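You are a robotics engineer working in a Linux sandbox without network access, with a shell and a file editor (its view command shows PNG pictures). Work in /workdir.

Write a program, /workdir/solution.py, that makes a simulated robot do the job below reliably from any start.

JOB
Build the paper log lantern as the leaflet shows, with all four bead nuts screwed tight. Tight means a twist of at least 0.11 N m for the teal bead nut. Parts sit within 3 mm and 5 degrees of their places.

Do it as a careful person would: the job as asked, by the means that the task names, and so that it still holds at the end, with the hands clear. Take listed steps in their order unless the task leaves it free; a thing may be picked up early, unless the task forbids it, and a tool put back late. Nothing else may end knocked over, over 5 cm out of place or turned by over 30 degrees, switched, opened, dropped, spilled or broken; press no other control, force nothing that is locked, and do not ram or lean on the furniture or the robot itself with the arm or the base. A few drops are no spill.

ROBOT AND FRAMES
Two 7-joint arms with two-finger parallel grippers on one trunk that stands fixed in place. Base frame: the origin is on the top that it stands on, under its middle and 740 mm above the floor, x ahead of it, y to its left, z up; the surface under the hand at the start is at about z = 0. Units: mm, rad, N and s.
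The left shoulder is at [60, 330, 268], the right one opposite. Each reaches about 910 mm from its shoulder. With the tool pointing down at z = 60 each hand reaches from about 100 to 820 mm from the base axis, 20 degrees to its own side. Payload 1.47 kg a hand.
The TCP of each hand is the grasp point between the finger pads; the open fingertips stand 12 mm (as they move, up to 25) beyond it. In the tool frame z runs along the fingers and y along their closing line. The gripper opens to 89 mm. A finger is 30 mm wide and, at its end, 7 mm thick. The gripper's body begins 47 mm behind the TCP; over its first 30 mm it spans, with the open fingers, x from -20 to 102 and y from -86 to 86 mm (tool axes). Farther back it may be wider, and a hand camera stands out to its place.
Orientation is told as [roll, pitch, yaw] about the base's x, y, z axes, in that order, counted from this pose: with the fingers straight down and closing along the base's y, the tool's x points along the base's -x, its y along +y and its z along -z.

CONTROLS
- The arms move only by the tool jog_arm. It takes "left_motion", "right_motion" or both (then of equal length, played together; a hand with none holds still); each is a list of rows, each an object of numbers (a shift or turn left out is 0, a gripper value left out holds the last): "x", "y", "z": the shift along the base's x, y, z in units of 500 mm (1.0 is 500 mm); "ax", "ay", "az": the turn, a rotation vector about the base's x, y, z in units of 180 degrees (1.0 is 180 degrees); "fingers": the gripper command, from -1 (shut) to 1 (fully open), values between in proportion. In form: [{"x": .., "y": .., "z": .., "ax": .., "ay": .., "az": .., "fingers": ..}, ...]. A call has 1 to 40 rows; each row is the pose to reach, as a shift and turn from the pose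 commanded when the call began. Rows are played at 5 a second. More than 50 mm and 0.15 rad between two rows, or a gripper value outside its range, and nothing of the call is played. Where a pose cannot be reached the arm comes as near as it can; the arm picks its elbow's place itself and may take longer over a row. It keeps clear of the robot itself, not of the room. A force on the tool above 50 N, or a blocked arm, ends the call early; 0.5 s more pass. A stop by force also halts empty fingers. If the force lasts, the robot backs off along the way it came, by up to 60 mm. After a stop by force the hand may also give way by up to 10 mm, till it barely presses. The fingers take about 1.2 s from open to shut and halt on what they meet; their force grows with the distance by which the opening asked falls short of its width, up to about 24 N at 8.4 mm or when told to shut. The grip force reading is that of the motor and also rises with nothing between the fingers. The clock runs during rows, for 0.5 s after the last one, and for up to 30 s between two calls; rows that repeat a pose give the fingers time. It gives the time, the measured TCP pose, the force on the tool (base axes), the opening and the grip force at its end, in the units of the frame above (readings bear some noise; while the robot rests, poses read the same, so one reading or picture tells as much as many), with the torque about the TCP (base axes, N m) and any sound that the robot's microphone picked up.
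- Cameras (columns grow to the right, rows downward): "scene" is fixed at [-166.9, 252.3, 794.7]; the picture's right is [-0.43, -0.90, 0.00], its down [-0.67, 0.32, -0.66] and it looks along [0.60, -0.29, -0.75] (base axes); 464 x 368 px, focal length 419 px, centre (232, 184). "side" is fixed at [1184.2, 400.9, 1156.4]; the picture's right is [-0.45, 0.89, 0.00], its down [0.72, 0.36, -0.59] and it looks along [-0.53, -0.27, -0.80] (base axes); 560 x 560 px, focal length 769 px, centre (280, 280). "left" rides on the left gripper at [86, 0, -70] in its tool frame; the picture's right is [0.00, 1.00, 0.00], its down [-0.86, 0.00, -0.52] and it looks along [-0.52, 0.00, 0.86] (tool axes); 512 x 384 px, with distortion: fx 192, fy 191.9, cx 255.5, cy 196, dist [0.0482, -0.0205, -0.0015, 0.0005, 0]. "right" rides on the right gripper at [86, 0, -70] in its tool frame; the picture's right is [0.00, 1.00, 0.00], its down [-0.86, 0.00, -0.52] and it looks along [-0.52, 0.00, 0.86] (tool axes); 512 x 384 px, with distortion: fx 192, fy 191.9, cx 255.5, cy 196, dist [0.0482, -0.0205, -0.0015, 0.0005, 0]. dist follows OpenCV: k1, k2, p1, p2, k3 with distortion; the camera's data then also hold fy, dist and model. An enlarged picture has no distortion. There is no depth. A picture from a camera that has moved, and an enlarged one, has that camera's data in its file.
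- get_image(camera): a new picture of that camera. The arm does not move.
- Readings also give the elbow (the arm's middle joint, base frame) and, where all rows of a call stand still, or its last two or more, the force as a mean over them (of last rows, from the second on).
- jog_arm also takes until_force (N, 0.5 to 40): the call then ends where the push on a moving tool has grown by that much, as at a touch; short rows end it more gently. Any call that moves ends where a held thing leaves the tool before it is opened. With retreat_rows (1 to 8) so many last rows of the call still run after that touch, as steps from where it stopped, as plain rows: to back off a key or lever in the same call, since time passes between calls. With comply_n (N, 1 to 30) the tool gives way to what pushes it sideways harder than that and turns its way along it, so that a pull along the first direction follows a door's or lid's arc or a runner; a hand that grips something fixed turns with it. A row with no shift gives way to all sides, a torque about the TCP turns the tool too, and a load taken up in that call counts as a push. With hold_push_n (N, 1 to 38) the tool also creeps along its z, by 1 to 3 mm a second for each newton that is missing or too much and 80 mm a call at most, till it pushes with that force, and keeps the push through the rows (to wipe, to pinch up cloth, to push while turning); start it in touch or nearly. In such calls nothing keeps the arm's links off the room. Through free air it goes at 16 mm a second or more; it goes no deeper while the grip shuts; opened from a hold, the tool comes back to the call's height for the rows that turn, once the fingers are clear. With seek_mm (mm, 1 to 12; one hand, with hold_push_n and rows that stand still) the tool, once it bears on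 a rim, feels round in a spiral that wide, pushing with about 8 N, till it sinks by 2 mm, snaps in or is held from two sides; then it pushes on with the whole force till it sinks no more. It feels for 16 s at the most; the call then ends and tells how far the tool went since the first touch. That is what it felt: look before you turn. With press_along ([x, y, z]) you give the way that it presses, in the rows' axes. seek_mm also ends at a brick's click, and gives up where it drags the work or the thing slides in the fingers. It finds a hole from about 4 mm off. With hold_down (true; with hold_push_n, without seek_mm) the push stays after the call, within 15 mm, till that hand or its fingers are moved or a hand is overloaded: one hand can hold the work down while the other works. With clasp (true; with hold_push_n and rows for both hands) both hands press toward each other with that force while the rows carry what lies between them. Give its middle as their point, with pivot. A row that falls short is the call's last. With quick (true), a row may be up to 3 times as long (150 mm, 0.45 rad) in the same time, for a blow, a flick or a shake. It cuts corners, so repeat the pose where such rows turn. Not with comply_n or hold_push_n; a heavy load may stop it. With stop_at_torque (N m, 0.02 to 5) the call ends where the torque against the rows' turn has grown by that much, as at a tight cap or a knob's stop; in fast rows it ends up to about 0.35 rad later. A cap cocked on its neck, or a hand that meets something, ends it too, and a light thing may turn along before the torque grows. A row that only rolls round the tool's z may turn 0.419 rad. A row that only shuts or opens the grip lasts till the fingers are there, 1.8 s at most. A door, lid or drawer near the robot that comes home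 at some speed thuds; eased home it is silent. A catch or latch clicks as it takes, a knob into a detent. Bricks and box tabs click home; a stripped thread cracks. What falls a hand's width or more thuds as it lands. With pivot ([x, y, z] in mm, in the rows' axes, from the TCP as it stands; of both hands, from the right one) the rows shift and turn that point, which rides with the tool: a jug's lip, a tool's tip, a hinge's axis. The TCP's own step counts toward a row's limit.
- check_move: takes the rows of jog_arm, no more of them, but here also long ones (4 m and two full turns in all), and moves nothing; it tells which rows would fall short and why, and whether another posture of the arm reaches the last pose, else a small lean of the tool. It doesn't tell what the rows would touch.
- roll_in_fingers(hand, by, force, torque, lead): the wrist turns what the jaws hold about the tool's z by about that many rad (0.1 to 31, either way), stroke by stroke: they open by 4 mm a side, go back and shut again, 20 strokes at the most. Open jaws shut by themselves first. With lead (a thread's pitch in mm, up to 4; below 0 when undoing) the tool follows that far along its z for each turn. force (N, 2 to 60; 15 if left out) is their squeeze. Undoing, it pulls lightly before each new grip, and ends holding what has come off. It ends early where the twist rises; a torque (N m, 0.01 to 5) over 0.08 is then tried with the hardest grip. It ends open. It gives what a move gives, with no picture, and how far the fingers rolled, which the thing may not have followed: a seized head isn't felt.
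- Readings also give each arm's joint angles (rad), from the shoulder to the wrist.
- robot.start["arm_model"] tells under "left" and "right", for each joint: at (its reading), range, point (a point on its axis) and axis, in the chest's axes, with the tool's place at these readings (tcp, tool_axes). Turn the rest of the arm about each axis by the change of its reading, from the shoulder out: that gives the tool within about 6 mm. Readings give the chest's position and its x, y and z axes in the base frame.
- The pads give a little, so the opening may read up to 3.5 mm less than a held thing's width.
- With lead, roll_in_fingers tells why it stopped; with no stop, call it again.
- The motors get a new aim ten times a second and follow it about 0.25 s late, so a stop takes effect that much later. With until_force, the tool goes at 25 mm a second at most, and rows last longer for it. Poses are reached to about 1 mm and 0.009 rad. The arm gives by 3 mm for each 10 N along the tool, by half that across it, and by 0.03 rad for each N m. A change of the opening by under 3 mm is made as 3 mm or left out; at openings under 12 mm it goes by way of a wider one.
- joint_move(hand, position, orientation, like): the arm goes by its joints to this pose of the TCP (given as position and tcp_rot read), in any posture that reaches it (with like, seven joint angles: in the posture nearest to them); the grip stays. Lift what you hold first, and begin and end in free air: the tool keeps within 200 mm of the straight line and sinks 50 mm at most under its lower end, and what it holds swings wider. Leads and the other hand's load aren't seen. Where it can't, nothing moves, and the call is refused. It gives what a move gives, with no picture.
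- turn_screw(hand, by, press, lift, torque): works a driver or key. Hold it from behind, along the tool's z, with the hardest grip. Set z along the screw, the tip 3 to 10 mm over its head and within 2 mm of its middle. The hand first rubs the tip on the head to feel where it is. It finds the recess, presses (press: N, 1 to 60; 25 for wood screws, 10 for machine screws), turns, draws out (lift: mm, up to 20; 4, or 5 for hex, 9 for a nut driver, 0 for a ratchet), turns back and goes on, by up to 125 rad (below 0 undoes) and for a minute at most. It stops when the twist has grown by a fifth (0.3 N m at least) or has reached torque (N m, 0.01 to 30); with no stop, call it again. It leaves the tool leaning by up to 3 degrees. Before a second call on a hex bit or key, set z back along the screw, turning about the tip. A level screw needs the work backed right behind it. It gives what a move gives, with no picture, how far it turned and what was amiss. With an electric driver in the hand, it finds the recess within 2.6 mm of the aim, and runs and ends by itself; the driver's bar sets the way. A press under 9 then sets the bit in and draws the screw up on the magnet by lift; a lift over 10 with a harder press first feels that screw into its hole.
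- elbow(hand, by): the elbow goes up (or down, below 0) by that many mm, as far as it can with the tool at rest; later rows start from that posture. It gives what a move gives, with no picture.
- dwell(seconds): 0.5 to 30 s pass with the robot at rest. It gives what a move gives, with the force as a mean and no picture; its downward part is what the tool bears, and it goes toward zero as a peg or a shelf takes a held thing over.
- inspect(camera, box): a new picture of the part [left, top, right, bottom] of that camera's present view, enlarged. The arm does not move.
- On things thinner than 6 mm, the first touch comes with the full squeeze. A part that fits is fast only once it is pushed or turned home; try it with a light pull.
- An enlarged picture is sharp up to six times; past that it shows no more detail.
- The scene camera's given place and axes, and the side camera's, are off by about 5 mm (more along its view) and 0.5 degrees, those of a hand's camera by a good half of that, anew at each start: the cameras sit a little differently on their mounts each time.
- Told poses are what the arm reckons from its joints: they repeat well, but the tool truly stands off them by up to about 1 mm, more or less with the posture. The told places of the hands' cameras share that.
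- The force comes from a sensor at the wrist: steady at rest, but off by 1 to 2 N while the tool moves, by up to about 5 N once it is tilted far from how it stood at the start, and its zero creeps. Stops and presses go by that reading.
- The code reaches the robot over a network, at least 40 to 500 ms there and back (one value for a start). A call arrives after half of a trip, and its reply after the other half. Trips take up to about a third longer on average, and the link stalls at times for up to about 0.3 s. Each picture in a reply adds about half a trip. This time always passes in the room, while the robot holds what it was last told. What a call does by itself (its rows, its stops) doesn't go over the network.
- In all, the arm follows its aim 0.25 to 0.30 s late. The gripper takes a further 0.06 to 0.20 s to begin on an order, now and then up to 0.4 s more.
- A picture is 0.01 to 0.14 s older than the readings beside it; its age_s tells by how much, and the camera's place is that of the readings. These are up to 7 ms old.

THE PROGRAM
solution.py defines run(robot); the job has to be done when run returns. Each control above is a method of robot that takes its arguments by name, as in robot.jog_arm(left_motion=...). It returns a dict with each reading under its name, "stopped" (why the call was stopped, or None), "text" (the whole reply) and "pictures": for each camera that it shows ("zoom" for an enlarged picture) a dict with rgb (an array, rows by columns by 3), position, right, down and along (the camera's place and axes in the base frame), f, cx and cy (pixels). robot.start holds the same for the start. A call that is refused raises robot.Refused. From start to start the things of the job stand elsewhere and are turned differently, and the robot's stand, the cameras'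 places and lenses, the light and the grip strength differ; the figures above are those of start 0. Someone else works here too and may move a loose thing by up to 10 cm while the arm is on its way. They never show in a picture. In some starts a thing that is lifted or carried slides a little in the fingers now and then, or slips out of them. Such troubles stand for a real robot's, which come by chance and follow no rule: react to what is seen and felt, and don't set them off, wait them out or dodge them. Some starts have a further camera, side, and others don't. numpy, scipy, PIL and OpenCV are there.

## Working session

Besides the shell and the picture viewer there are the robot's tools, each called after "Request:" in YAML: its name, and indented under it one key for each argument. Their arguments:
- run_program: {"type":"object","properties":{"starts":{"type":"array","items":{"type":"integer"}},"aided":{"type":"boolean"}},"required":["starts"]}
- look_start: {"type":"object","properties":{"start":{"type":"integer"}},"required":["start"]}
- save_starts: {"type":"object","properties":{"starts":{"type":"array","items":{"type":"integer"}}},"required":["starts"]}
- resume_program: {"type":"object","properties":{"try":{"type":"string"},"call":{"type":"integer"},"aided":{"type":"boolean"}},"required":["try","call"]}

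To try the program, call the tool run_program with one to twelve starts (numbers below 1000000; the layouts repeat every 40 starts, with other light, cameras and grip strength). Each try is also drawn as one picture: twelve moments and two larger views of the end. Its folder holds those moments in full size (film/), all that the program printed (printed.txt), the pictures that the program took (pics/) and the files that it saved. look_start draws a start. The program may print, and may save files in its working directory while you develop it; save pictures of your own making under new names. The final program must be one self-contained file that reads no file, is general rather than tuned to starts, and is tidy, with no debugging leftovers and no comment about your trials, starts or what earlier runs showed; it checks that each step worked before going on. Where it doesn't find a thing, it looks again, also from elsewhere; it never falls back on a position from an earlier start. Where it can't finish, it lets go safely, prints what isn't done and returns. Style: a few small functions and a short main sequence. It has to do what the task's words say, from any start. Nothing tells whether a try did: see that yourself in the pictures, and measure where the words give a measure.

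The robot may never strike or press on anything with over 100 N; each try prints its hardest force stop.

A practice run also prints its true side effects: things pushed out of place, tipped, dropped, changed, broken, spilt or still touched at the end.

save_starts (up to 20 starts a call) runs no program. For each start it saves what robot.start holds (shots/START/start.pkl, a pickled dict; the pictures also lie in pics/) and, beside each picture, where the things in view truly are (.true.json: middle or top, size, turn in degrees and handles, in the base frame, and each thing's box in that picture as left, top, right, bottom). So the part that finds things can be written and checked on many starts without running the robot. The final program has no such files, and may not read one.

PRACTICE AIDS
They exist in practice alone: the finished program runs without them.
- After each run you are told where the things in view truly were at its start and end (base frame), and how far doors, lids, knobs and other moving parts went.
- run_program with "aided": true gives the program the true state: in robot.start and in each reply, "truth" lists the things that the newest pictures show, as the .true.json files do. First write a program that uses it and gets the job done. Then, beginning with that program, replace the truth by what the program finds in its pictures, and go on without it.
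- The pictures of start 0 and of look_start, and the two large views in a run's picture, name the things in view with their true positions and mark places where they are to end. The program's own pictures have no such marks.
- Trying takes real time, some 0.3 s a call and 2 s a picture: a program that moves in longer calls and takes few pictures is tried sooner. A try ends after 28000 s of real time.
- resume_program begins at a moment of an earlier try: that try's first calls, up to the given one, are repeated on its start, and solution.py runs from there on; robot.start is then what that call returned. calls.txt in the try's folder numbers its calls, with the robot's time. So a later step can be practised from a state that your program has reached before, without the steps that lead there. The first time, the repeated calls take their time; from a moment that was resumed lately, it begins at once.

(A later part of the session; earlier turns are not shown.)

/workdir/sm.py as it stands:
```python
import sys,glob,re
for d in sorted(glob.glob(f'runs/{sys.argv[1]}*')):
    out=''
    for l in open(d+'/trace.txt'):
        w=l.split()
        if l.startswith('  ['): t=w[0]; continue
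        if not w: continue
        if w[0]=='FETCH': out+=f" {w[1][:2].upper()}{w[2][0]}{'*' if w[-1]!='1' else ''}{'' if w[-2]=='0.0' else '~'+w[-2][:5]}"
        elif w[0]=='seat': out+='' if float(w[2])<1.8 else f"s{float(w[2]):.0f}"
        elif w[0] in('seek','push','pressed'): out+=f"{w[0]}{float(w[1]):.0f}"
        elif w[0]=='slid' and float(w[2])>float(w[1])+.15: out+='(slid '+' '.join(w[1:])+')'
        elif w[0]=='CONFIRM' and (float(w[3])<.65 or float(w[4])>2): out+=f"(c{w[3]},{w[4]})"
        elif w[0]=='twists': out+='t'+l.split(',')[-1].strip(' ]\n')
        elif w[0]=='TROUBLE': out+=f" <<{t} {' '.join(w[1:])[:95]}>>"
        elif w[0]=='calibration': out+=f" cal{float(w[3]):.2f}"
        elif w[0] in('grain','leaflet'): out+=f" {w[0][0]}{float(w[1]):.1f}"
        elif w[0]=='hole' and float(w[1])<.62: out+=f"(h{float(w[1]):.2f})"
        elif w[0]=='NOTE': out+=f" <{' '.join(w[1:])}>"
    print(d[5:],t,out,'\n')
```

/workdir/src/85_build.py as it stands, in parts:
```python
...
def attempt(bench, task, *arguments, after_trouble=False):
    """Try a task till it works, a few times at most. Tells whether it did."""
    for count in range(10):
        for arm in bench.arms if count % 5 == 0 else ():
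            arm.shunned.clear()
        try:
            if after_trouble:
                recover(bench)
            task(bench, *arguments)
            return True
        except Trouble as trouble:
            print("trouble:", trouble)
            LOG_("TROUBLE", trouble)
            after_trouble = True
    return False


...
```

```bash
cd /workdir && sed -i 's/    for count in range(10):/    for count in range(15):/' src/85_build.py && cat > exp_noside.py <<'E'

_run = run
def run(robot):
    robot.start["pictures"].pop("side", None)
    _run(robot)
E
./build.sh exp_noside.py; tail -12 solution.py
```

```text
def recover(bench):
    for arm in bench.arms:
        if arm.aim[2, 3] < 400:
            truth = bench.robot.get_image(camera=arm.name).get("truth")
            if truth:
                LOG_("   TRUTH", [(t["name"][-9:], t.get("centre"), t.get("yaw"), t.get("tilt")) for t in truth if t.get("tilt") or np.hypot(*(t.get("centre", [0, 0])[:2] - arm.aim[:2, 3])) < 200])
    _recover(bench)

_run = run
def run(robot):
    robot.start["pictures"].pop("side", None)
    _run(robot)
```

Request:
run_program:
  starts: [179,3,188,169,2030,2032,2015,2017,2021,2026,2031,2037]
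  aided: true

```text
start 179: the program ran to its end; ended at 1372 s after 739 calls; force stops 0; side effects: none; picture: runs/045_start179/film.png
truly, at the start (base frame, mm): lantern base middle [453.0, 126.0, 48.0], turned 179.0 degrees; battery tea light middle [577.0, -128.0, 18.0], turned 10.0 degrees; red card shade middle [334.0, -171.0, 30.0], turned 46.0 degrees; gold paper log middle [532.0, -46.0, 8.0], turned 6.0 degrees; gold paper log middle [799.0, 12.0, 8.0], turned -17.0 degrees; brown paper log middle [332.0, 9.0, 8.0], turned -92.0 degrees; brown paper log middle [286.0, 34.0, 8.0], turned -84.0 degrees; gold paper log middle [670.0, -108.0, 8.0], turned 114.0 degrees; gold paper log middle [594.0, 86.0, 8.0], turned -131.0 degrees; brown paper log middle [182.0, -28.0, 8.0], turned -49.0 degrees; brown paper log middle [217.0, 214.0, 8.0], turned 27.0 degrees; lantern top frame middle [457.0, -151.0, 30.0], turned -178.0 degrees; teal bead nut middle [687.0, 4.0, 11.0], turned -40.0 degrees; teal bead nut middle [676.0, 205.0, 11.0], turned 15.0 degrees; teal bead nut middle [90.0, 77.0, 11.0], turned -146.0 degrees; teal bead nut middle [317.0, -94.0, 11.0], turned 92.0 degrees
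truly, at the end (base frame, mm): lantern base middle [448.0, 135.0, 48.0], turned 173.0 degrees; battery tea light middle [448.0, 134.0, 32.0], turned 32.0 degrees; red card shade middle [448.0, 134.0, 44.0], turned 84.0 degrees; gold paper log middle [442.0, 88.0, 22.0], turned -7.0 degrees; gold paper log middle [442.0, 88.0, 54.0], turned -7.0 degrees; brown paper log middle [494.0, 128.0, 38.0], turned -97.0 degrees; brown paper log middle [402.0, 141.0, 70.0], turned -97.0 degrees; gold paper log middle [454.0, 181.0, 54.0], turned 173.0 degrees; gold paper log middle [454.0, 181.0, 22.0], turned -7.0 degrees; brown paper log middle [402.0, 140.0, 38.0], turned -97.0 degrees; brown paper log middle [494.0, 128.0, 70.0], turned 83.0 degrees; lantern top frame middle [448.0, 135.0, 108.0], turned -8.0 degrees; teal bead nut middle [488.0, 82.0, 95.0], turned -173.0 degrees; teal bead nut middle [407.0, 187.0, 95.0], turned 51.0 degrees; teal bead nut middle [500.0, 175.0, 95.0], turned -80.0 degrees; teal bead nut middle [395.0, 94.0, 95.0], turned 98.0 degrees
trouble: the fingers did not shut on the brown log
trouble: the top frame is gone from its place
the lantern is built

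start 3: the program ran to its end; ended at 1232 s after 736 calls; force stops 0; side effects: none; picture: runs/045_start3/film.png
truly, at the start (base frame, mm): lantern base middle [450.0, 28.0, 48.0], turned 180.0 degrees; battery tea light middle [325.0, 8.0, 18.0], turned 31.0 degrees; red card shade middle [223.0, -78.0, 30.0], turned 164.0 degrees; gold paper log middle [605.0, 40.0, 8.0], turned 130.0 degrees; gold paper log middle [711.0, 216.0, 8.0], turned -179.0 degrees; brown paper log middle [509.0, 174.0, 8.0], turned -22.0 degrees; brown paper log middle [257.0, 174.0, 8.0], turned -55.0 degrees; gold paper log middle [636.0, -112.0, 8.0], turned 149.0 degrees; gold paper log middle [770.0, 74.0, 8.0], turned 34.0 degrees; brown paper log middle [194.0, -187.0, 8.0], turned 166.0 degrees; brown paper log middle [148.0, 127.0, 8.0], turned 68.0 degrees; lantern top frame middle [449.0, -142.0, 30.0], turned -179.0 degrees; teal bead nut middle [703.0, -196.0, 11.0], turned -173.0 degrees; teal bead nut middle [683.0, 16.0, 11.0], turned 179.0 degrees; teal bead nut middle [134.0, -66.0, 11.0], turned 17.0 degrees; teal bead nut middle [298.0, -64.0, 11.0], turned 167.0 degrees
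truly, at the end (base frame, mm): lantern base middle [439.0, 29.0, 48.0], turned 175.0 degrees; battery tea light middle [440.0, 28.0, 32.0], turned 27.0 degrees; red card shade middle [440.0, 29.0, 44.0], turned -156.0 degrees; gold paper log middle [435.0, -19.0, 22.0], turned 175.0 degrees; gold paper log middle [443.0, 76.0, 22.0], turned 175.0 degrees; brown paper log middle [486.0, 24.0, 38.0], turned -95.0 degrees; brown paper log middle [486.0, 24.0, 70.0], turned -96.0 degrees; gold paper log middle [443.0, 75.0, 54.0], turned 175.0 degrees; gold paper log middle [436.0, -18.0, 54.0], turned -5.0 degrees; brown paper log middle [393.0, 33.0, 38.0], turned -95.0 degrees; brown paper log middle [393.0, 32.0, 70.0], turned 85.0 degrees; lantern top frame middle [440.0, 29.0, 108.0], turned 175.0 degrees; teal bead nut middle [490.0, 71.0, 95.0], turned -68.0 degrees; teal bead nut middle [482.0, -22.0, 95.0], turned -177.0 degrees; teal bead nut middle [397.0, 79.0, 95.0], turned 106.0 degrees; teal bead nut middle [388.0, -14.0, 95.0], turned 140.0 degrees
trouble: the hand did not get to its place (stopped in row 10 (right hand): the force on the tool changed by as much as was asked; the commanded pose now lies on the row's line, as far along as the tool got)
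trouble: the hand did not get to its place (stopped in row 10 (right hand): the held thing left the tool; the commanded pose is now the measured one)
the lantern is built

start 188: the program ran to its end; ended at 1448 s after 770 calls; force stops 0; side effects: none; picture: runs/045_start188/film.png
truly, at the start (base frame, mm): lantern base middle [450.0, 28.0, 48.0], turned 180.0 degrees; battery tea light middle [705.0, -185.0, 18.0], turned 54.0 degrees; red card shade middle [293.0, -87.0, 30.0], turned -92.0 degrees; gold paper log middle [590.0, 56.0, 8.0], turned -93.0 degrees; gold paper log middle [336.0, 52.0, 8.0], turned -98.0 degrees; brown paper log middle [84.0, 127.0, 8.0], turned 95.0 degrees; brown paper log middle [269.0, 27.0, 8.0], turned -86.0 degrees; gold paper log middle [718.0, 77.0, 8.0], turned -109.0 degrees; gold paper log middle [707.0, -86.0, 8.0], turned -175.0 degrees; brown paper log middle [197.0, 12.0, 8.0], turned -76.0 degrees; brown paper log middle [119.0, -102.0, 8.0], turned 0.0 degrees; lantern top frame middle [430.0, -150.0, 30.0], turned -176.0 degrees; teal bead nut middle [635.0, 26.0, 11.0], turned -170.0 degrees; teal bead nut middle [796.0, 56.0, 11.0], turned 55.0 degrees; teal bead nut middle [289.0, -174.0, 11.0], turned 117.0 degrees; teal bead nut middle [95.0, -41.0, 11.0], turned 123.0 degrees
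truly, at the end (base frame, mm): lantern base middle [442.0, 32.0, 48.0], turned 179.0 degrees; battery tea light middle [442.0, 31.0, 32.0], turned 82.0 degrees; red card shade middle [442.0, 32.0, 44.0], turned -49.0 degrees; gold paper log middle [440.0, -15.0, 22.0], turned 179.0 degrees; gold paper log middle [443.0, 78.0, 22.0], turned -1.0 degrees; brown paper log middle [489.0, 31.0, 70.0], turned 89.0 degrees; brown paper log middle [395.0, 33.0, 70.0], turned -91.0 degrees; gold paper log middle [443.0, 79.0, 54.0], turned 179.0 degrees; gold paper log middle [441.0, -15.0, 54.0], turned 179.0 degrees; brown paper log middle [489.0, 31.0, 38.0], turned -90.0 degrees; brown paper log middle [395.0, 32.0, 38.0], turned 89.0 degrees; lantern top frame middle [442.0, 32.0, 108.0], turned 179.0 degrees; teal bead nut middle [394.0, -15.0, 95.0], turned 159.0 degrees; teal bead nut middle [488.0, -16.0, 95.0], turned 74.0 degrees; teal bead nut middle [489.0, 78.0, 95.0], turned -41.0 degrees; teal bead nut middle [395.0, 79.0, 95.0], turned -148.0 degrees
trouble: the fingers did not shut on the brown log
trouble: the hand did not get to its place (stopped in row 11 (left hand): the held thing left the tool; the commanded pose is now the measured one)
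the lantern is built

start 169: the program ran to its end; ended at 1011 s after 571 calls; force stops 0; side effects: none; picture: runs/045_start169/film.png
truly, at the start (base frame, mm): lantern base middle [321.0, 267.0, 48.0], turned -136.0 degrees; battery tea light middle [520.0, 463.0, 18.0], turned -21.0 degrees; red card shade middle [121.0, -53.0, 30.0], turned 67.0 degrees; gold paper log middle [400.0, 342.0, 8.0], turned -43.0 degrees; gold paper log middle [416.0, 390.0, 8.0], turned -46.0 degrees; brown paper log middle [196.0, 137.0, 8.0], turned -51.0 degrees; brown paper log middle [247.0, -83.0, 8.0], turned -127.0 degrees; gold paper log middle [432.0, 457.0, 8.0], turned 132.0 degrees; gold paper log middle [544.0, 205.0, 8.0], turned -88.0 degrees; brown paper log middle [251.0, 398.0, 8.0], turned -122.0 degrees; brown paper log middle [41.0, 155.0, 8.0], turned -163.0 degrees; lantern top frame middle [433.0, 119.0, 30.0], turned -36.0 degrees; teal bead nut middle [584.0, 299.0, 11.0], turned -71.0 degrees; teal bead nut middle [494.0, 296.0, 11.0], turned -160.0 degrees; teal bead nut middle [333.0, 60.0, 11.0], turned -69.0 degrees; teal bead nut middle [202.0, 20.0, 11.0], turned 123.0 degrees
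truly, at the end (base frame, mm): lantern base middle [310.0, 275.0, 48.0], turned -141.0 degrees; battery tea light middle [310.0, 276.0, 32.0], turned -69.0 degrees; red card shade middle [311.0, 276.0, 44.0], turned 106.0 degrees; gold paper log middle [340.0, 239.0, 54.0], turned -142.0 degrees; gold paper log middle [281.0, 312.0, 54.0], turned -142.0 degrees; brown paper log middle [346.0, 305.0, 38.0], turned -51.0 degrees; brown paper log middle [273.0, 247.0, 38.0], turned -52.0 degrees; gold paper log middle [281.0, 312.0, 22.0], turned 39.0 degrees; gold paper log middle [340.0, 239.0, 22.0], turned -141.0 degrees; brown paper log middle [347.0, 305.0, 70.0], turned 128.0 degrees; brown paper log middle [273.0, 247.0, 70.0], turned 129.0 degrees; lantern top frame middle [310.0, 276.0, 108.0], turned 38.0 degrees; teal bead nut middle [303.0, 209.0, 95.0], turned -113.0 degrees; teal bead nut middle [494.0, 296.0, 11.0], turned -160.0 degrees; teal bead nut middle [317.0, 342.0, 95.0], turned -34.0 degrees; teal bead nut middle [202.0, 20.0, 11.0], turned 123.0 degrees
trouble: the arm did not get to its place (stopped (left hand): the held thing left the tool; the commanded pose is now the measured one)
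trouble: the fingers did not shut on the brown log
trouble: no hand reaches the base
trouble: no hand reaches the base
trouble: no hand reaches the base
trouble: no hand reaches the base
trouble: no hand reaches the base
trouble: no hand reaches the base
trouble: no hand reaches the base
trouble: no hand reaches the base
trouble: no hand reaches the base
trouble: no hand reaches the base
trouble: no hand reaches the base
trouble: no hand reaches the base
trouble: no hand reaches the base
trouble: no hand reaches the base
trouble: no hand reaches the base
not done: bead nut, bead nut

start 2030: the program ran to its end; ended at 1460 s after 735 calls; force stops 0; side effects: none; picture: runs/045_start2030/film.png
truly, at the start (base frame, mm): lantern base middle [469.0, 18.0, 48.0], turned 174.0 degrees; battery tea light middle [828.0, -43.0, 18.0], turned 139.0 degrees; red card shade middle [176.0, -77.0, 30.0], turned 124.0 degrees; gold paper log middle [655.0, -179.0, 8.0], turned -26.0 degrees; gold paper log middle [616.0, -112.0, 8.0], turned 178.0 degrees; brown paper log middle [103.0, 36.0, 8.0], turned 87.0 degrees; brown paper log middle [289.0, 119.0, 8.0], turned -105.0 degrees; gold paper log middle [665.0, 95.0, 8.0], turned 123.0 degrees; gold paper log middle [784.0, 74.0, 8.0], turned 72.0 degrees; brown paper log middle [457.0, 164.0, 8.0], turned -150.0 degrees; brown paper log middle [211.0, 126.0, 8.0], turned -112.0 degrees; lantern top frame middle [442.0, -135.0, 30.0], turned 180.0 degrees; teal bead nut middle [769.0, -37.0, 11.0], turned -65.0 degrees; teal bead nut middle [652.0, -19.0, 11.0], turned -10.0 degrees; teal bead nut middle [345.0, -105.0, 11.0], turned 91.0 degrees; teal bead nut middle [255.0, -143.0, 11.0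], turned 26.0 degrees
truly, at the end (base frame, mm): lantern base middle [470.0, 23.0, 48.0], turned 162.0 degrees; battery tea light middle [470.0, 24.0, 32.0], turned 121.0 degrees; red card shade middle [470.0, 24.0, 44.0], turned 165.0 degrees; gold paper log middle [483.0, 68.0, 22.0], turned -18.0 degrees; gold paper log middle [455.0, -21.0, 54.0], turned 162.0 degrees; brown paper log middle [425.0, 38.0, 70.0], turned 72.0 degrees; brown paper log middle [426.0, 38.0, 38.0], turned -108.0 degrees; gold paper log middle [455.0, -22.0, 22.0], turned 162.0 degrees; gold paper log middle [483.0, 68.0, 54.0], turned 162.0 degrees; brown paper log middle [514.0, 9.0, 70.0], turned -108.0 degrees; brown paper log middle [514.0, 9.0, 38.0], turned -108.0 degrees; lantern top frame middle [469.0, 23.0, 108.0], turned 162.0 degrees; teal bead nut middle [439.0, 82.0, 95.0], turned -7.0 degrees; teal bead nut middle [411.0, -7.0, 95.0], turned 68.0 degrees; teal bead nut middle [529.0, 54.0, 95.0], turned 27.0 degrees; teal bead nut middle [500.0, -36.0, 95.0], turned 88.0 degrees
trouble: the fingers did not shut on the bead nut
the lantern is built

start 2032: the program ran to its end; ended at 1572 s after 740 calls; force stops 0; side effects: none; picture: runs/045_start2032/film.png
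truly, at the start (base frame, mm): lantern base middle [517.0, 168.0, 48.0], turned 146.0 degrees; battery tea light middle [316.0, 72.0, 18.0], turned -44.0 degrees; red card shade middle [295.0, -179.0, 30.0], turned 22.0 degrees; gold paper log middle [820.0, 83.0, 8.0], turned -117.0 degrees; gold paper log middle [730.0, -107.0, 8.0], turned -179.0 degrees; brown paper log middle [101.0, 34.0, 8.0], turned 103.0 degrees; brown paper log middle [357.0, -58.0, 8.0], turned -75.0 degrees; gold paper log middle [683.0, -5.0, 8.0], turned 112.0 degrees; gold paper log middle [661.0, -158.0, 8.0], turned -174.0 degrees; brown paper log middle [231.0, -7.0, 8.0], turned -82.0 degrees; brown paper log middle [100.0, -148.0, 8.0], turned 82.0 degrees; lantern top frame middle [481.0, -163.0, 30.0], turned 102.0 degrees; teal bead nut middle [489.0, 11.0, 11.0], turned 64.0 degrees; teal bead nut middle [664.0, 116.0, 11.0], turned -134.0 degrees; teal bead nut middle [434.0, 17.0, 11.0], turned -135.0 degrees; teal bead nut middle [172.0, -137.0, 11.0], turned 110.0 degrees
truly, at the end (base frame, mm): lantern base middle [514.0, 173.0, 48.0], turned 132.0 degrees; battery tea light middle [514.0, 173.0, 32.0], turned -31.0 degrees; red card shade middle [515.0, 173.0, 44.0], turned 48.0 degrees; gold paper log middle [549.0, 204.0, 54.0], turned -48.0 degrees; gold paper log middle [549.0, 204.0, 22.0], turned 132.0 degrees; brown paper log middle [545.0, 138.0, 70.0], turned 42.0 degrees; brown paper log middle [483.0, 208.0, 38.0], turned -137.0 degrees; gold paper log middle [479.0, 142.0, 54.0], turned 132.0 degrees; gold paper log middle [480.0, 142.0, 22.0], turned 132.0 degrees; brown paper log middle [545.0, 139.0, 38.0], turned -138.0 degrees; brown paper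 log middle [483.0, 209.0, 70.0], turned 42.0 degrees; lantern top frame middle [514.0, 173.0, 108.0], turned 132.0 degrees; teal bead nut middle [511.0, 107.0, 95.0], turned 35.0 degrees; teal bead nut middle [581.0, 170.0, 95.0], turned -163.0 degrees; teal bead nut middle [518.0, 240.0, 95.0], turned -141.0 degrees; teal bead nut middle [448.0, 177.0, 95.0], turned -165.0 degrees
the lantern is built

start 2015: the program ran to its end; ended at 1370 s after 759 calls; force stops 0; side effects: none; picture: runs/045_start2015/film.png
truly, at the start (base frame, mm): lantern base middle [413.0, 94.0, 48.0], turned -158.0 degrees; battery tea light middle [767.0, -127.0, 18.0], turned -86.0 degrees; red card shade middle [597.0, -90.0, 30.0], turned 114.0 degrees; gold paper log middle [554.0, 108.0, 8.0], turned -76.0 degrees; gold paper log middle [654.0, 63.0, 8.0], turned 112.0 degrees; brown paper log middle [224.0, -158.0, 8.0], turned -108.0 degrees; brown paper log middle [287.0, 12.0, 8.0], turned -76.0 degrees; gold paper log middle [722.0, -45.0, 8.0], turned 18.0 degrees; gold paper log middle [755.0, 88.0, 8.0], turned -64.0 degrees; brown paper log middle [203.0, 5.0, 8.0], turned -96.0 degrees; brown paper log middle [107.0, -143.0, 8.0], turned 75.0 degrees; lantern top frame middle [455.0, -145.0, 30.0], turned 8.0 degrees; teal bead nut middle [683.0, -220.0, 11.0], turned -53.0 degrees; teal bead nut middle [629.0, -215.0, 11.0], turned -60.0 degrees; teal bead nut middle [137.0, 120.0, 11.0], turned -115.0 degrees; teal bead nut middle [329.0, -106.0, 11.0], turned 151.0 degrees
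truly, at the end (base frame, mm): lantern base middle [417.0, 89.0, 48.0], turned -168.0 degrees; battery tea light middle [417.0, 89.0, 32.0], turned -58.0 degrees; red card shade middle [418.0, 89.0, 44.0], turned 126.0 degrees; gold paper log middle [406.0, 135.0, 22.0], turned 12.0 degrees; gold paper log middle [427.0, 44.0, 22.0], turned 12.0 degrees; brown paper log middle [371.0, 79.0, 38.0], turned -78.0 degrees; brown paper log middle [462.0, 99.0, 38.0], turned -78.0 degrees; gold paper log middle [426.0, 43.0, 54.0], turned 12.0 degrees; gold paper log middle [407.0, 135.0, 54.0], turned -168.0 degrees; brown paper log middle [371.0, 80.0, 70.0], turned -78.0 degrees; brown paper log middle [463.0, 99.0, 70.0], turned 102.0 degrees; lantern top frame middle [417.0, 90.0, 108.0], turned 12.0 degrees; teal bead nut middle [473.0, 53.0, 95.0], turned -43.0 degrees; teal bead nut middle [361.0, 125.0, 95.0], turned -50.0 degrees; teal bead nut middle [381.0, 33.0, 95.0], turned -109.0 degrees; teal bead nut middle [453.0, 145.0, 95.0], turned -38.0 degrees
trouble: the arm did not get to its place (stopped (left hand): the held thing left the tool; the commanded pose is now the measured one)
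the lantern is built

start 2017: the program did not end by itself; ended at 1142 s after 628 calls; force stops 0; side effects: ln nut is still touched; picture: runs/045_start2017/film.png
truly, at the start (base frame, mm): lantern base middle [457.0, 126.0, 48.0], turned -108.0 degrees; battery tea light middle [682.0, 46.0, 18.0], turned 81.0 degrees; red card shade middle [75.0, -161.0, 30.0], turned -114.0 degrees; gold paper log middle [466.0, -14.0, 8.0], turned 160.0 degrees; gold paper log middle [561.0, -154.0, 8.0], turned 94.0 degrees; brown paper log middle [343.0, 51.0, 8.0], turned -86.0 degrees; brown paper log middle [262.0, 143.0, 8.0], turned 54.0 degrees; gold paper log middle [710.0, -183.0, 8.0], turned 171.0 degrees; gold paper log middle [791.0, 84.0, 8.0], turned 30.0 degrees; brown paper log middle [231.0, -193.0, 8.0], turned 1.0 degrees; brown paper log middle [229.0, -57.0, 8.0], turned -115.0 degrees; lantern top frame middle [438.0, -152.0, 30.0], turned -108.0 degrees; teal bead nut middle [640.0, -27.0, 11.0], turned 48.0 degrees; teal bead nut middle [577.0, -14.0, 11.0], turned -1.0 degrees; teal bead nut middle [106.0, 32.0, 11.0], turned -70.0 degrees; teal bead nut middle [214.0, 41.0, 11.0], turned 62.0 degrees
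truly, at the end (base frame, mm): lantern base middle [456.0, 123.0, 48.0], turned -109.0 degrees; battery tea light middle [456.0, 123.0, 32.0], turned 77.0 degrees; red card shade middle [456.0, 124.0, 44.0], turned -73.0 degrees; gold paper log middle [411.0, 139.0, 22.0], turned -110.0 degrees; gold paper log middle [500.0, 108.0, 22.0], turned 71.0 degrees; brown paper log middle [471.0, 168.0, 38.0], turned -19.0 degrees; brown paper log middle [471.0, 168.0, 70.0], turned -19.0 degrees; gold paper log middle [411.0, 139.0, 54.0], turned -110.0 degrees; gold paper log middle [499.0, 108.0, 54.0], turned 71.0 degrees; brown paper log middle [440.0, 78.0, 38.0], turned -19.0 degrees; brown paper log middle [440.0, 79.0, 70.0], turned 161.0 degrees; lantern top frame middle [455.0, 124.0, 108.0], turned 71.0 degrees; teal bead nut middle [485.0, 63.0, 95.0], turned 43.0 degrees; teal bead nut middle [396.0, 94.0, 95.0], turned -15.0 degrees; teal bead nut middle [516.0, 153.0, 174.0], turned 72.0 degrees; teal bead nut middle [427.0, 183.0, 95.0], turned 65.0 degrees

start 2021: the program ran to its end; ended at 4048 s after 1987 calls; force stops 0; side effects: ln nut on the floor; picture: runs/045_start2021/film.png
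truly, at the start (base frame, mm): lantern base middle [230.0, 272.0, 48.0], turned -133.0 degrees; battery tea light middle [546.0, 249.0, 18.0], turned -21.0 degrees; red card shade middle [255.0, 58.0, 30.0], turned 48.0 degrees; gold paper log middle [676.0, 291.0, 8.0], turned -118.0 degrees; gold paper log middle [356.0, 356.0, 8.0], turned -44.0 degrees; brown paper log middle [166.0, 135.0, 8.0], turned 117.0 degrees; brown paper log middle [248.0, -158.0, 8.0], turned 157.0 degrees; gold paper log middle [483.0, 239.0, 8.0], turned 135.0 degrees; gold paper log middle [462.0, 539.0, 8.0], turned 167.0 degrees; brown paper log middle [141.0, 15.0, 8.0], turned -42.0 degrees; brown paper log middle [86.0, -80.0, 8.0], turned -89.0 degrees; lantern top frame middle [407.0, 104.0, 30.0], turned 134.0 degrees; teal bead nut middle [386.0, 235.0, 11.0], turned 136.0 degrees; teal bead nut middle [328.0, -24.0, 11.0], turned 51.0 degrees; teal bead nut middle [48.0, 146.0, 11.0], turned 123.0 degrees; teal bead nut middle [136.0, -173.0, 11.0], turned -51.0 degrees
truly, at the end (base frame, mm): lantern base middle [438.0, 686.0, 48.0], turned -65.0 degrees; battery tea light middle [439.0, 686.0, 32.0], turned 35.0 degrees; red card shade middle [438.0, 687.0, 44.0], turned 134.0 degrees; gold paper log middle [396.0, 666.0, 22.0], turned -65.0 degrees; gold paper log middle [480.0, 706.0, 54.0], turned -65.0 degrees; brown paper log middle [458.0, 644.0, 70.0], turned -155.0 degrees; brown paper log middle [458.0, 643.0, 38.0], turned 26.0 degrees; gold paper log middle [396.0, 665.0, 54.0], turned 115.0 degrees; gold paper log middle [481.0, 706.0, 22.0], turned 115.0 degrees; brown paper log middle [418.0, 728.0, 38.0], turned 25.0 degrees; brown paper log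 middle [419.0, 728.0, 70.0], turned 25.0 degrees; lantern top frame middle [438.0, 686.0, 108.0], turned -65.0 degrees; teal bead nut middle [376.0, 708.0, 95.0], turned -91.0 degrees; teal bead nut middle [326.0, 1040.0, -729.0], turned 124.0 degrees; teal bead nut middle [501.0, 663.0, 95.0], turned -95.0 degrees; teal bead nut middle [416.0, 623.0, 95.0], turned 53.0 degrees
trouble: the brown log is out of this hand's reach
trouble: the arm did not get to its place (stopped (left hand): the held thing left the tool; the commanded pose is now the measured one)
trouble: the bead nut does not come tight
trouble: no hand reaches a bead nut
trouble: no hand reaches a bead nut
trouble: no hand reaches a bead nut
trouble: no hand reaches a bead nut
trouble: no hand reaches a bead nut
trouble: no hand reaches a bead nut
trouble: no hand reaches a bead nut
trouble: no hand reaches a bead nut
trouble: no hand reaches a bead nut
trouble: no hand reaches a bead nut
trouble: no hand reaches a bead nut
trouble: no hand reaches a bead nut
trouble: no hand reaches a bead nut
trouble: no hand reaches a bead nut
trouble: no hand reaches a bead nut
not done: bead nut

start 2026: the program ran to its end; ended at 1435 s after 777 calls; force stops 0; side effects: none; picture: runs/045_start2026/film.png
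truly, at the start (base frame, mm): lantern base middle [211.0, 137.0, 48.0], turned -15.0 degrees; battery tea light middle [325.0, 384.0, 18.0], turned 67.0 degrees; red card shade middle [469.0, 21.0, 30.0], turned -130.0 degrees; gold paper log middle [198.0, 300.0, 8.0], turned 20.0 degrees; gold paper log middle [365.0, 502.0, 8.0], turned 8.0 degrees; brown paper log middle [273.0, 30.0, 8.0], turned 1.0 degrees; brown paper log middle [287.0, -42.0, 8.0], turned 28.0 degrees; gold paper log middle [381.0, 248.0, 8.0], turned 168.0 degrees; gold paper log middle [173.0, 487.0, 8.0], turned 105.0 degrees; brown paper log middle [505.0, -110.0, 8.0], turned -60.0 degrees; brown paper log middle [251.0, -184.0, 8.0], turned 43.0 degrees; lantern top frame middle [446.0, 141.0, 30.0], turned -91.0 degrees; teal bead nut middle [409.0, 390.0, 11.0], turned -128.0 degrees; teal bead nut middle [358.0, 318.0, 11.0], turned 3.0 degrees; teal bead nut middle [359.0, -116.0, 11.0], turned -99.0 degrees; teal bead nut middle [170.0, -99.0, 11.0], turned -137.0 degrees
truly, at the end (base frame, mm): lantern base middle [267.0, 671.0, 48.0], turned 68.0 degrees; battery tea light middle [268.0, 672.0, 32.0], turned 59.0 degrees; red card shade middle [268.0, 671.0, 44.0], turned -33.0 degrees; gold paper log middle [311.0, 653.0, 54.0], turned 68.0 degrees; gold paper log middle [311.0, 653.0, 22.0], turned 67.0 degrees; brown paper log middle [285.0, 715.0, 38.0], turned 157.0 degrees; brown paper log middle [249.0, 628.0, 70.0], turned 158.0 degrees; gold paper log middle [224.0, 690.0, 22.0], turned -113.0 degrees; gold paper log middle [224.0, 689.0, 54.0], turned 68.0 degrees; brown paper log middle [285.0, 715.0, 70.0], turned -22.0 degrees; brown paper log middle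 [249.0, 628.0, 38.0], turned 158.0 degrees; lantern top frame middle [268.0, 671.0, 108.0], turned -113.0 degrees; teal bead nut middle [328.0, 697.0, 95.0], turned -134.0 degrees; teal bead nut middle [205.0, 646.0, 95.0], turned 49.0 degrees; teal bead nut middle [292.0, 610.0, 95.0], turned 171.0 degrees; teal bead nut middle [241.0, 733.0, 95.0], turned -31.0 degrees
trouble: the base is not where it was seen
the lantern is built

start 2031: the program ran to its end; ended at 1523 s after 875 calls; force stops 0; side effects: none; picture: runs/045_start2031/film.png
truly, at the start (base frame, mm): lantern base middle [184.0, -29.0, 48.0], turned 162.0 degrees; battery tea light middle [473.0, -168.0, 18.0], turned -74.0 degrees; red card shade middle [440.0, -303.0, 30.0], turned -171.0 degrees; gold paper log middle [409.0, 50.0, 8.0], turned 9.0 degrees; gold paper log middle [293.0, 313.0, 8.0], turned 134.0 degrees; brown paper log middle [173.0, -167.0, 8.0], turned -14.0 degrees; brown paper log middle [276.0, -220.0, 8.0], turned 0.0 degrees; gold paper log middle [188.0, 152.0, 8.0], turned 28.0 degrees; gold paper log middle [137.0, 231.0, 8.0], turned -11.0 degrees; brown paper log middle [190.0, -288.0, 8.0], turned 170.0 degrees; brown paper log middle [328.0, -360.0, 8.0], turned -87.0 degrees; lantern top frame middle [463.0, -58.0, 30.0], turned -95.0 degrees; teal bead nut middle [400.0, 162.0, 11.0], turned 32.0 degrees; teal bead nut middle [316.0, -68.0, 11.0], turned -118.0 degrees; teal bead nut middle [221.0, -342.0, 11.0], turned 10.0 degrees; teal bead nut middle [364.0, -469.0, 11.0], turned -5.0 degrees
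truly, at the end (base frame, mm): lantern base middle [208.0, -26.0, 48.0], turned 141.0 degrees; battery tea light middle [209.0, -26.0, 32.0], turned -8.0 degrees; red card shade middle [208.0, -26.0, 44.0], turned -119.0 degrees; gold paper log middle [238.0, 10.0, 22.0], turned -39.0 degrees; gold paper log middle [178.0, -62.0, 22.0], turned 141.0 degrees; brown paper log middle [173.0, 4.0, 38.0], turned 51.0 degrees; brown paper log middle [245.0, -56.0, 38.0], turned 51.0 degrees; gold paper log middle [179.0, -62.0, 54.0], turned -39.0 degrees; gold paper log middle [238.0, 10.0, 54.0], turned -39.0 degrees; brown paper log middle [172.0, 3.0, 70.0], turned 50.0 degrees; brown paper log middle [244.0, -56.0, 70.0], turned 51.0 degrees; lantern top frame middle [208.0, -26.0, 108.0], turned 141.0 degrees; teal bead nut middle [337.0, 3.0, 11.0], turned 159.0 degrees; teal bead nut middle [142.0, -32.0, 95.0], turned 176.0 degrees; teal bead nut middle [215.0, -92.0, 95.0], turned 9.0 degrees; teal bead nut middle [275.0, -19.0, 95.0], turned 103.0 degrees
trouble: the fingers did not shut on the gold log
trouble: the arm did not get to its place (stopped (left hand): the held thing left the tool; the commanded pose is now the measured one)
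trouble: the arm did not get to its place (stopped (left hand): the held thing left the tool; the commanded pose is now the measured one)
trouble: the bead nut lies otherwise than it seemed
trouble: the arm did not get to its place (stopped (left hand): the held thing left the tool; the commanded pose is now the measured one)
trouble: the bead nut lies otherwise than it seemed
trouble: the base is not where it was seen
trouble: the bead nut lies otherwise than it seemed
trouble: the bead nut is gone from its place
trouble: the bead nut lies otherwise than it seemed
trouble: no hand reaches a bead nut
trouble: no hand reaches a bead nut
trouble: no hand reaches a bead nut
trouble: no hand reaches a bead nut
trouble: no hand reaches a bead nut
trouble: no hand reaches a bead nut
trouble: no hand reaches a bead nut
trouble: no hand reaches a bead nut
trouble: no hand reaches a bead nut
trouble: no hand reaches a bead nut
trouble: no hand reaches a bead nut
trouble: no hand reaches a bead nut
not done: bead nut

start 2037: the program ran to its end; ended at 1566 s after 835 calls; force stops 0; side effects: none; picture: runs/045_start2037/film.png
truly, at the start (base frame, mm): lantern base middle [284.0, 254.0, 48.0], turned 3.0 degrees; battery tea light middle [341.0, 526.0, 18.0], turned 125.0 degrees; red card shade middle [214.0, -49.0, 30.0], turned -162.0 degrees; gold paper log middle [489.0, 464.0, 8.0], turned -133.0 degrees; gold paper log middle [143.0, 595.0, 8.0], turned 75.0 degrees; brown paper log middle [429.0, 53.0, 8.0], turned 8.0 degrees; brown paper log middle [242.0, 91.0, 8.0], turned 0.0 degrees; gold paper log middle [193.0, 431.0, 8.0], turned 148.0 degrees; gold paper log middle [404.0, 606.0, 8.0], turned -153.0 degrees; brown paper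 log middle [240.0, 51.0, 8.0], turned 0.0 degrees; brown paper log middle [355.0, -47.0, 8.0], turned 178.0 degrees; lantern top frame middle [454.0, 164.0, 30.0], turned -87.0 degrees; teal bead nut middle [232.0, 546.0, 11.0], turned -157.0 degrees; teal bead nut middle [360.0, 373.0, 11.0], turned 120.0 degrees; teal bead nut middle [463.0, -42.0, 11.0], turned 163.0 degrees; teal bead nut middle [376.0, -126.0, 11.0], turned 0.0 degrees
truly, at the end (base frame, mm): lantern base middle [335.0, -279.0, 48.0], turned -141.0 degrees; battery tea light middle [335.0, -280.0, 32.0], turned 0.0 degrees; red card shade middle [336.0, -279.0, 44.0], turned 178.0 degrees; gold paper log middle [365.0, -315.0, 22.0], turned 39.0 degrees; gold paper log middle [365.0, -315.0, 54.0], turned -141.0 degrees; brown paper log middle [299.0, -309.0, 38.0], turned -50.0 degrees; brown paper log middle [299.0, -308.0, 70.0], turned -51.0 degrees; gold paper log middle [305.0, -244.0, 54.0], turned 39.0 degrees; gold paper log middle [306.0, -243.0, 22.0], turned 39.0 degrees; brown paper log middle [371.0, -250.0, 70.0], turned -51.0 degrees; brown paper log middle [371.0, -250.0, 38.0], turned 129.0 degrees; lantern top frame middle [336.0, -280.0, 108.0], turned -141.0 degrees; teal bead nut middle [269.0, -273.0, 95.0], turned 121.0 degrees; teal bead nut middle [401.0, -286.0, 95.0], turned 84.0 degrees; teal bead nut middle [328.0, -345.0, 95.0], turned 122.0 degrees; teal bead nut middle [342.0, -213.0, 95.0], turned -36.0 degrees
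the lantern is built
```

```bash
cd /workdir; cp final_A.py solution.py; tail -5 runs/045_start2017/printed.txt; tail -6 runs/045_start2017/trace.txt | cut -c1-250; tail -3 runs/045_start2017/calls.txt; ls -la --time-style=full-iso runs/045_start2017 | cut -c30-; ls -la --time-style=full-iso runs/045_start*/trace.txt | cut -c30-; ls -la --time-style=full-iso runs/045_start2017/fits | sed -n '4,5p;$p' | cut -c30-
```

```text
  [1140.3] r joint_move   ->  p=[402.3, 172.0, 211.8] r=[-0.009, 0.012, -1.55] F=[0.9, 0.3, 0.7] M=[-0.05, 0.11, 0.01] w=24.8/24.2 
  [1142.1] r joint_move   ->  p=[516.2, 152.9, 190.0] r=[0.0, 0.003, -0.925] F=[0.5, 0.1, 0.5] M=[-0.03, 0.06, 0.01] w=24.8/23.3 
  #92 locate base share=0.53 at [455.9 123.6  -0. ] yaw=71.2 moved [-0.22 -0.29 -0.  ] [-0.   0.   0.4]
  #93 locate base share=0.53 at [455.9 123.6  -0. ] yaw=71.2 moved [-0.22 -0.29 -0.  ] [-0.   0.   0.4]
  #94 locate base share=0.44 at [455.6 123.8  -0. ] yaw=70.5 moved [-0.18 -0.02 -0.  ] [-0.   0.  11.2]
  #95 locate base share=0.47 at [456.  124.4   0. ] yaw=71.6 moved [ 0.46 -0.26  0.  ] [ -0.    0.  -10.6]
626 1140.3 s joint_move
627 1142.1 s joint_move
628 1142.3 s inspect

 4096 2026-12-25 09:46:43.386419695 +0000 .
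 4096 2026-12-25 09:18:31.410495680 +0000 ..
12817 1970-01-01 00:00:00.000000000 +0000 calls.txt
 4096 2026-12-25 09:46:43.266419700 +0000 film
44565 1970-01-01 00:00:00.000000000 +0000 film.png
12288 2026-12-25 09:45:34.767697462 +0000 fits
12288 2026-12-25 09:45:31.378263759 +0000 pics
    0 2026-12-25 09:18:25.546495943 +0000 printed.txt
83316 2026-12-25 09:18:25.076608682 +0000 solution.py
95859 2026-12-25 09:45:34.746422778 +0000 trace.txt
42 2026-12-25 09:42:20.390431506 +0000 runs/045_start169/trace.txt
88 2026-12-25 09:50:40.638409040 +0000 runs/045_start179/trace.txt
13 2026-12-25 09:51:51.650405851 +0000 runs/045_start188/trace.txt
45 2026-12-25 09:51:17.498407385 +0000 runs/045_start2015/trace.txt
59 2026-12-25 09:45:34.746422778 +0000 runs/045_start2017/trace.txt
98 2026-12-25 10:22:50.858322356 +0000 runs/045_start2021/trace.txt
36 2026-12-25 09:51:16.834407415 +0000 runs/045_start2026/trace.txt
46 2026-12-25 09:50:28.502409585 +0000 runs/045_start2030/trace.txt
65 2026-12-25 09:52:59.438402807 +0000 runs/045_start2031/trace.txt
27 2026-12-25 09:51:39.082406416 +0000 runs/045_start2032/trace.txt
78 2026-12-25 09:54:03.366399936 +0000 runs/045_start2037/trace.txt
83 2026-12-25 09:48:22.762415232 +0000 runs/045_start3/trace.txt
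36 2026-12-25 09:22:05.402486070 +0000 001.pkl
44 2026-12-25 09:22:05.410486069 +0000 001_locate_base.jpg
10 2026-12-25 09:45:34.769301494 +0000 095_locate_base.jpg
```

```bash
cd /workdir && python sm.py 045_start169 | cut -c1-500; python sm.py 045_start2021 | cut -c1-700; python sm.py 045_start2031 | cut -c1-1300; grep -n -B14 -A3 -m1 "TROUBLE the arm did not" runs/045_start2021/trace.txt | cut -c1-230
```

```text
045_start169 [1010.5]  l6.1 cal0.86 cal0.83 LIl <<[113.0] the arm did not get to its place (stopped (left hand): the held thing left the tool; the comman>>(c0.34,3.1) LIls5seek2push2s5seek2 g2.1 SHl GOl GOl BRls19seek-11 BRl GOls19seek-10 GOl BRr BRl* BRl <<[611.6] the fingers did not shut on the brown log>> BRl FRl NUls4seek-1t0.21 NUls5seek0t0.22 <<[994.8] no hand reaches the base>> <<[994.8] no hand reaches the base>> <<[994.8] no hand reaches the base>> <<[994.8] no hand reaches the base>> <

045_start2021 [4048.0]  l5.6 cal0.85 cal0.89 LIl g2.6 SHl(slid 0.63 0.91 [-2.1 -0.1 -2. ]) GOl GOl BRl BRl <<[390.2] the brown log is out of this hand's reach>> BRl GOls17push1 GOl BRr* BRl BRl* BRl FRl <<[758.3] the arm did not get to its place (stopped (left hand): the held thing left the tool; the comman>>(c0.28,3.1) FRl NUl(slid 0.33 0.82 [-5. 0.4 -1.7]) <<[889.3] the bead nut does not come tight>>(c0.04,2.0)(c0.09,1.9)(c0.04,3.4) NUls3push-0t0.2(c0.22,1.3)(c0.22,2.9)(c0.15,3.0) NUr* NUls4seek-0t0.24(c0.13,2.9)(c0.2,3.6)(c0.11,2.8) NUl* NUlt0.21(c0.13,2.4)(c0.11,3.2)(c0.16,5.2) <<[2036.7] no hand reaches a bead nut>>(c0.15,4.9)(c0.13,5.6)(c0.11,4.7) <<[2178.7] no hand reaches a bead nut>

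045_start2031 [1522.8]  l6.9 cal0.85 cal0.87 LIr g0.4 SHr GOr GOr <<[229.0] the fingers did not shut on the gold log>> GOr BRl <<[299.0] the arm did not get to its place (stopped (left hand): the held thing left the tool; the comman>>(c0.32,3.2) BRl BRl GOrs18push0 GOr* GOr BRr BRl* BRl FRl NUl <<[739.9] the arm did not get to its place (stopped (left hand): the held thing left the tool; the comman>>(c0.22,2.0)(c0.2,3.5)(c0.13,2.8) NUl <<[766.3] the bead nut lies otherwise than it seemed>> NUlt0.22 NUrs4seek-0t0.22 NUl* <<[1099.9] the arm did not get to its place (stopped (left hand): the held thing left the tool; the comman>>(c0.17,5.0)(c0.11,2.7)(c0.09,2.1) NUl* <<[1128.7] the bead nut lies otherwise than it seemed>> NUl*~1.57 NUlt0.29 <<[1311.1] the base is not where it was seen>>(c0.85,2.1)(c0.48,4.0)t0.24 NUl*~2.18 NUl <<[1426.9] the bead nut lies otherwise than it seemed>> NUl*~2.18 NUl <<[1480.8] the bead nut is gone from its place>>(c0.11,5.3)(c0.09,2.9)(c0.13,5.1) NUl(h0.22) <<[1503.9] the bead nut lies otherwise than it seemed>> <<[1511.0] no hand reaches a bead nut>> <<[1511.0] no hand reaches a bead nut>> <<[1511.0] no hand reaches a bead nut>> <<[1511.0] no hand reaches a bead nut>> <<[1511.0] no hand reaches a bead nut>> <<[1511.0] no hand reaches a bead nut>> <<[15

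396-  #59 locate brown share=0.96 at [415.1 728.9  62. ] yaw=-149.6 moved [ 1.14  0.28 -0.  ] [ 0.  0. -0.]
397-   CONFIRM brown 0 0.96 1.2
398-FETCH frame left [409.43106738 103.55706447] 0.0 1
399-  [737.4] l jog_arm 2 rows to [0. 0. 0.] f=None  ->  p=[439.4, 689.7, 189.8] r=[0.0, -0.002, -2.611] F=[-0.4, -0.3, 0.2] M=[0.05, -0.04, 0.01] w=26.0/0.0 
400-  [740.2] l joint_move   ->  p=[528.6, 373.8, 207.5] r=[0.005, -0.002, 3.016] F=[-0.5, -0.2, 0.2] M=[0.03, -0.05, 0.02] w=26.0/0.1 
401-  [742.7] l joint_move   ->  p=[409.3, 104.3, 214.5] r=[-0.001, 0.0, 2.358] F=[-0.7, -0.3, 0.1] M=[0.04, -0.08, 0.02] w=26.0/0.1 
402-  [745.4] l jog_arm 2 rows to [0. 0. 0.] f=None  ->  p=[409.3, 104.3, 214.5] r=[-0.001, 0.0, 2.358] F=[-0.4, -0.3, -0.1] M=[0.05, -0.04, 0.02] w=26.0/0.0 
403-  [747.0] l jog_arm 4 rows to [ -3.   0. -80.] f=None  ->  p=[405.8, 104.0, 134.7] r=[-0.001, -0.002, 2.358] F=[-0.5, -0.4, 0.2] M=[0.07, -0.06, 0.01] w=26.0/0.1 
404-  #60 locate frame share=0.90 at [406.9 104.    0. ] yaw=134.6 moved [-0.06 -0.66  0.  ] [-0.   0.  -0.4]
405-  [748.9] l jog_arm 2 rows to [  0.5   0.4 -30. ] f=None  ->  p=[406.8, 104.0, 105.0] r=[-0.002, 0.002, 2.349] F=[-0.6, -0.3, 0.1] M=[0.04, -0.06, 0.02] w=26.0/0.0 
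406-  [751.9] l jog_arm 11 rows to [  0.   0. -40.] f=None {'until_force': 5} ->  p=[407.3, 104.0, 65.1] r=[-0.002, 0.002, 2.349] F=[-0.3, -0.5, 0.3] M=[0.08, -0.03, 0.03] w=26.0/0.1 
407-  [753.7] l jog_arm 2 rows to [0. 0. 0.] f=None  ->  p=[407.2, 104.0, 64.9] r=[-0.002, 0.002, 2.349] F=[-0.3, -0.5, 0.3] M=[0.07, -0.06, 0.02] w=11.6/28.0 
408-  [756.5] l jog_arm 10 rows to [  0.   0. 150.] f=None  ->  p=[406.8, 104.5, 214.9] r=[-0.002, 0.002, 2.349] F=[-0.3, -0.2, -0.6] M=[0.03, -0.03, 0.02] w=11.6/28.1 
409-  [758.3] l joint_move   -> stopped (left hand): the held thing left the tool; the commanded pose is now the measured one p=[456.4, 166.1, 214.7] r=[0.0, -0.002, 2.737] F=[-0.8, 0.9, 0.7] M=[-0.08, -0.13, 0.0] w=0.0/22.9 {'hea
410:TROUBLE the arm did not get to its place (stopped (left hand): the held thing left the tool; the commanded pose is now the measured one)
411-   TRUTH [('top frame', [420.0, 114.0, 30.0], 139.0, 0), (' bead nut', [386.0, 235.0, 11.0], 136.0, 0)]
412-  [760.3] l jog_arm 2 rows to [0. 0. 0.] f=None  ->  p=[454.6, 162.8, 214.6] r=[0.0, 0.0, 2.726] F=[-0.4, -0.3, 0.1] M=[0.05, -0.04, 0.01] w=8.0/0.0 
413-  [761.9] l jog_arm 2 rows to [0. 0. 0.] f=None  ->  p=[454.6, 162.8, 214.6] r=[0.0, 0.0, 2.726] F=[-0.4, -0.4, 0.2] M=[0.05, -0.05, 0.01] w=26.8/0.1 
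```

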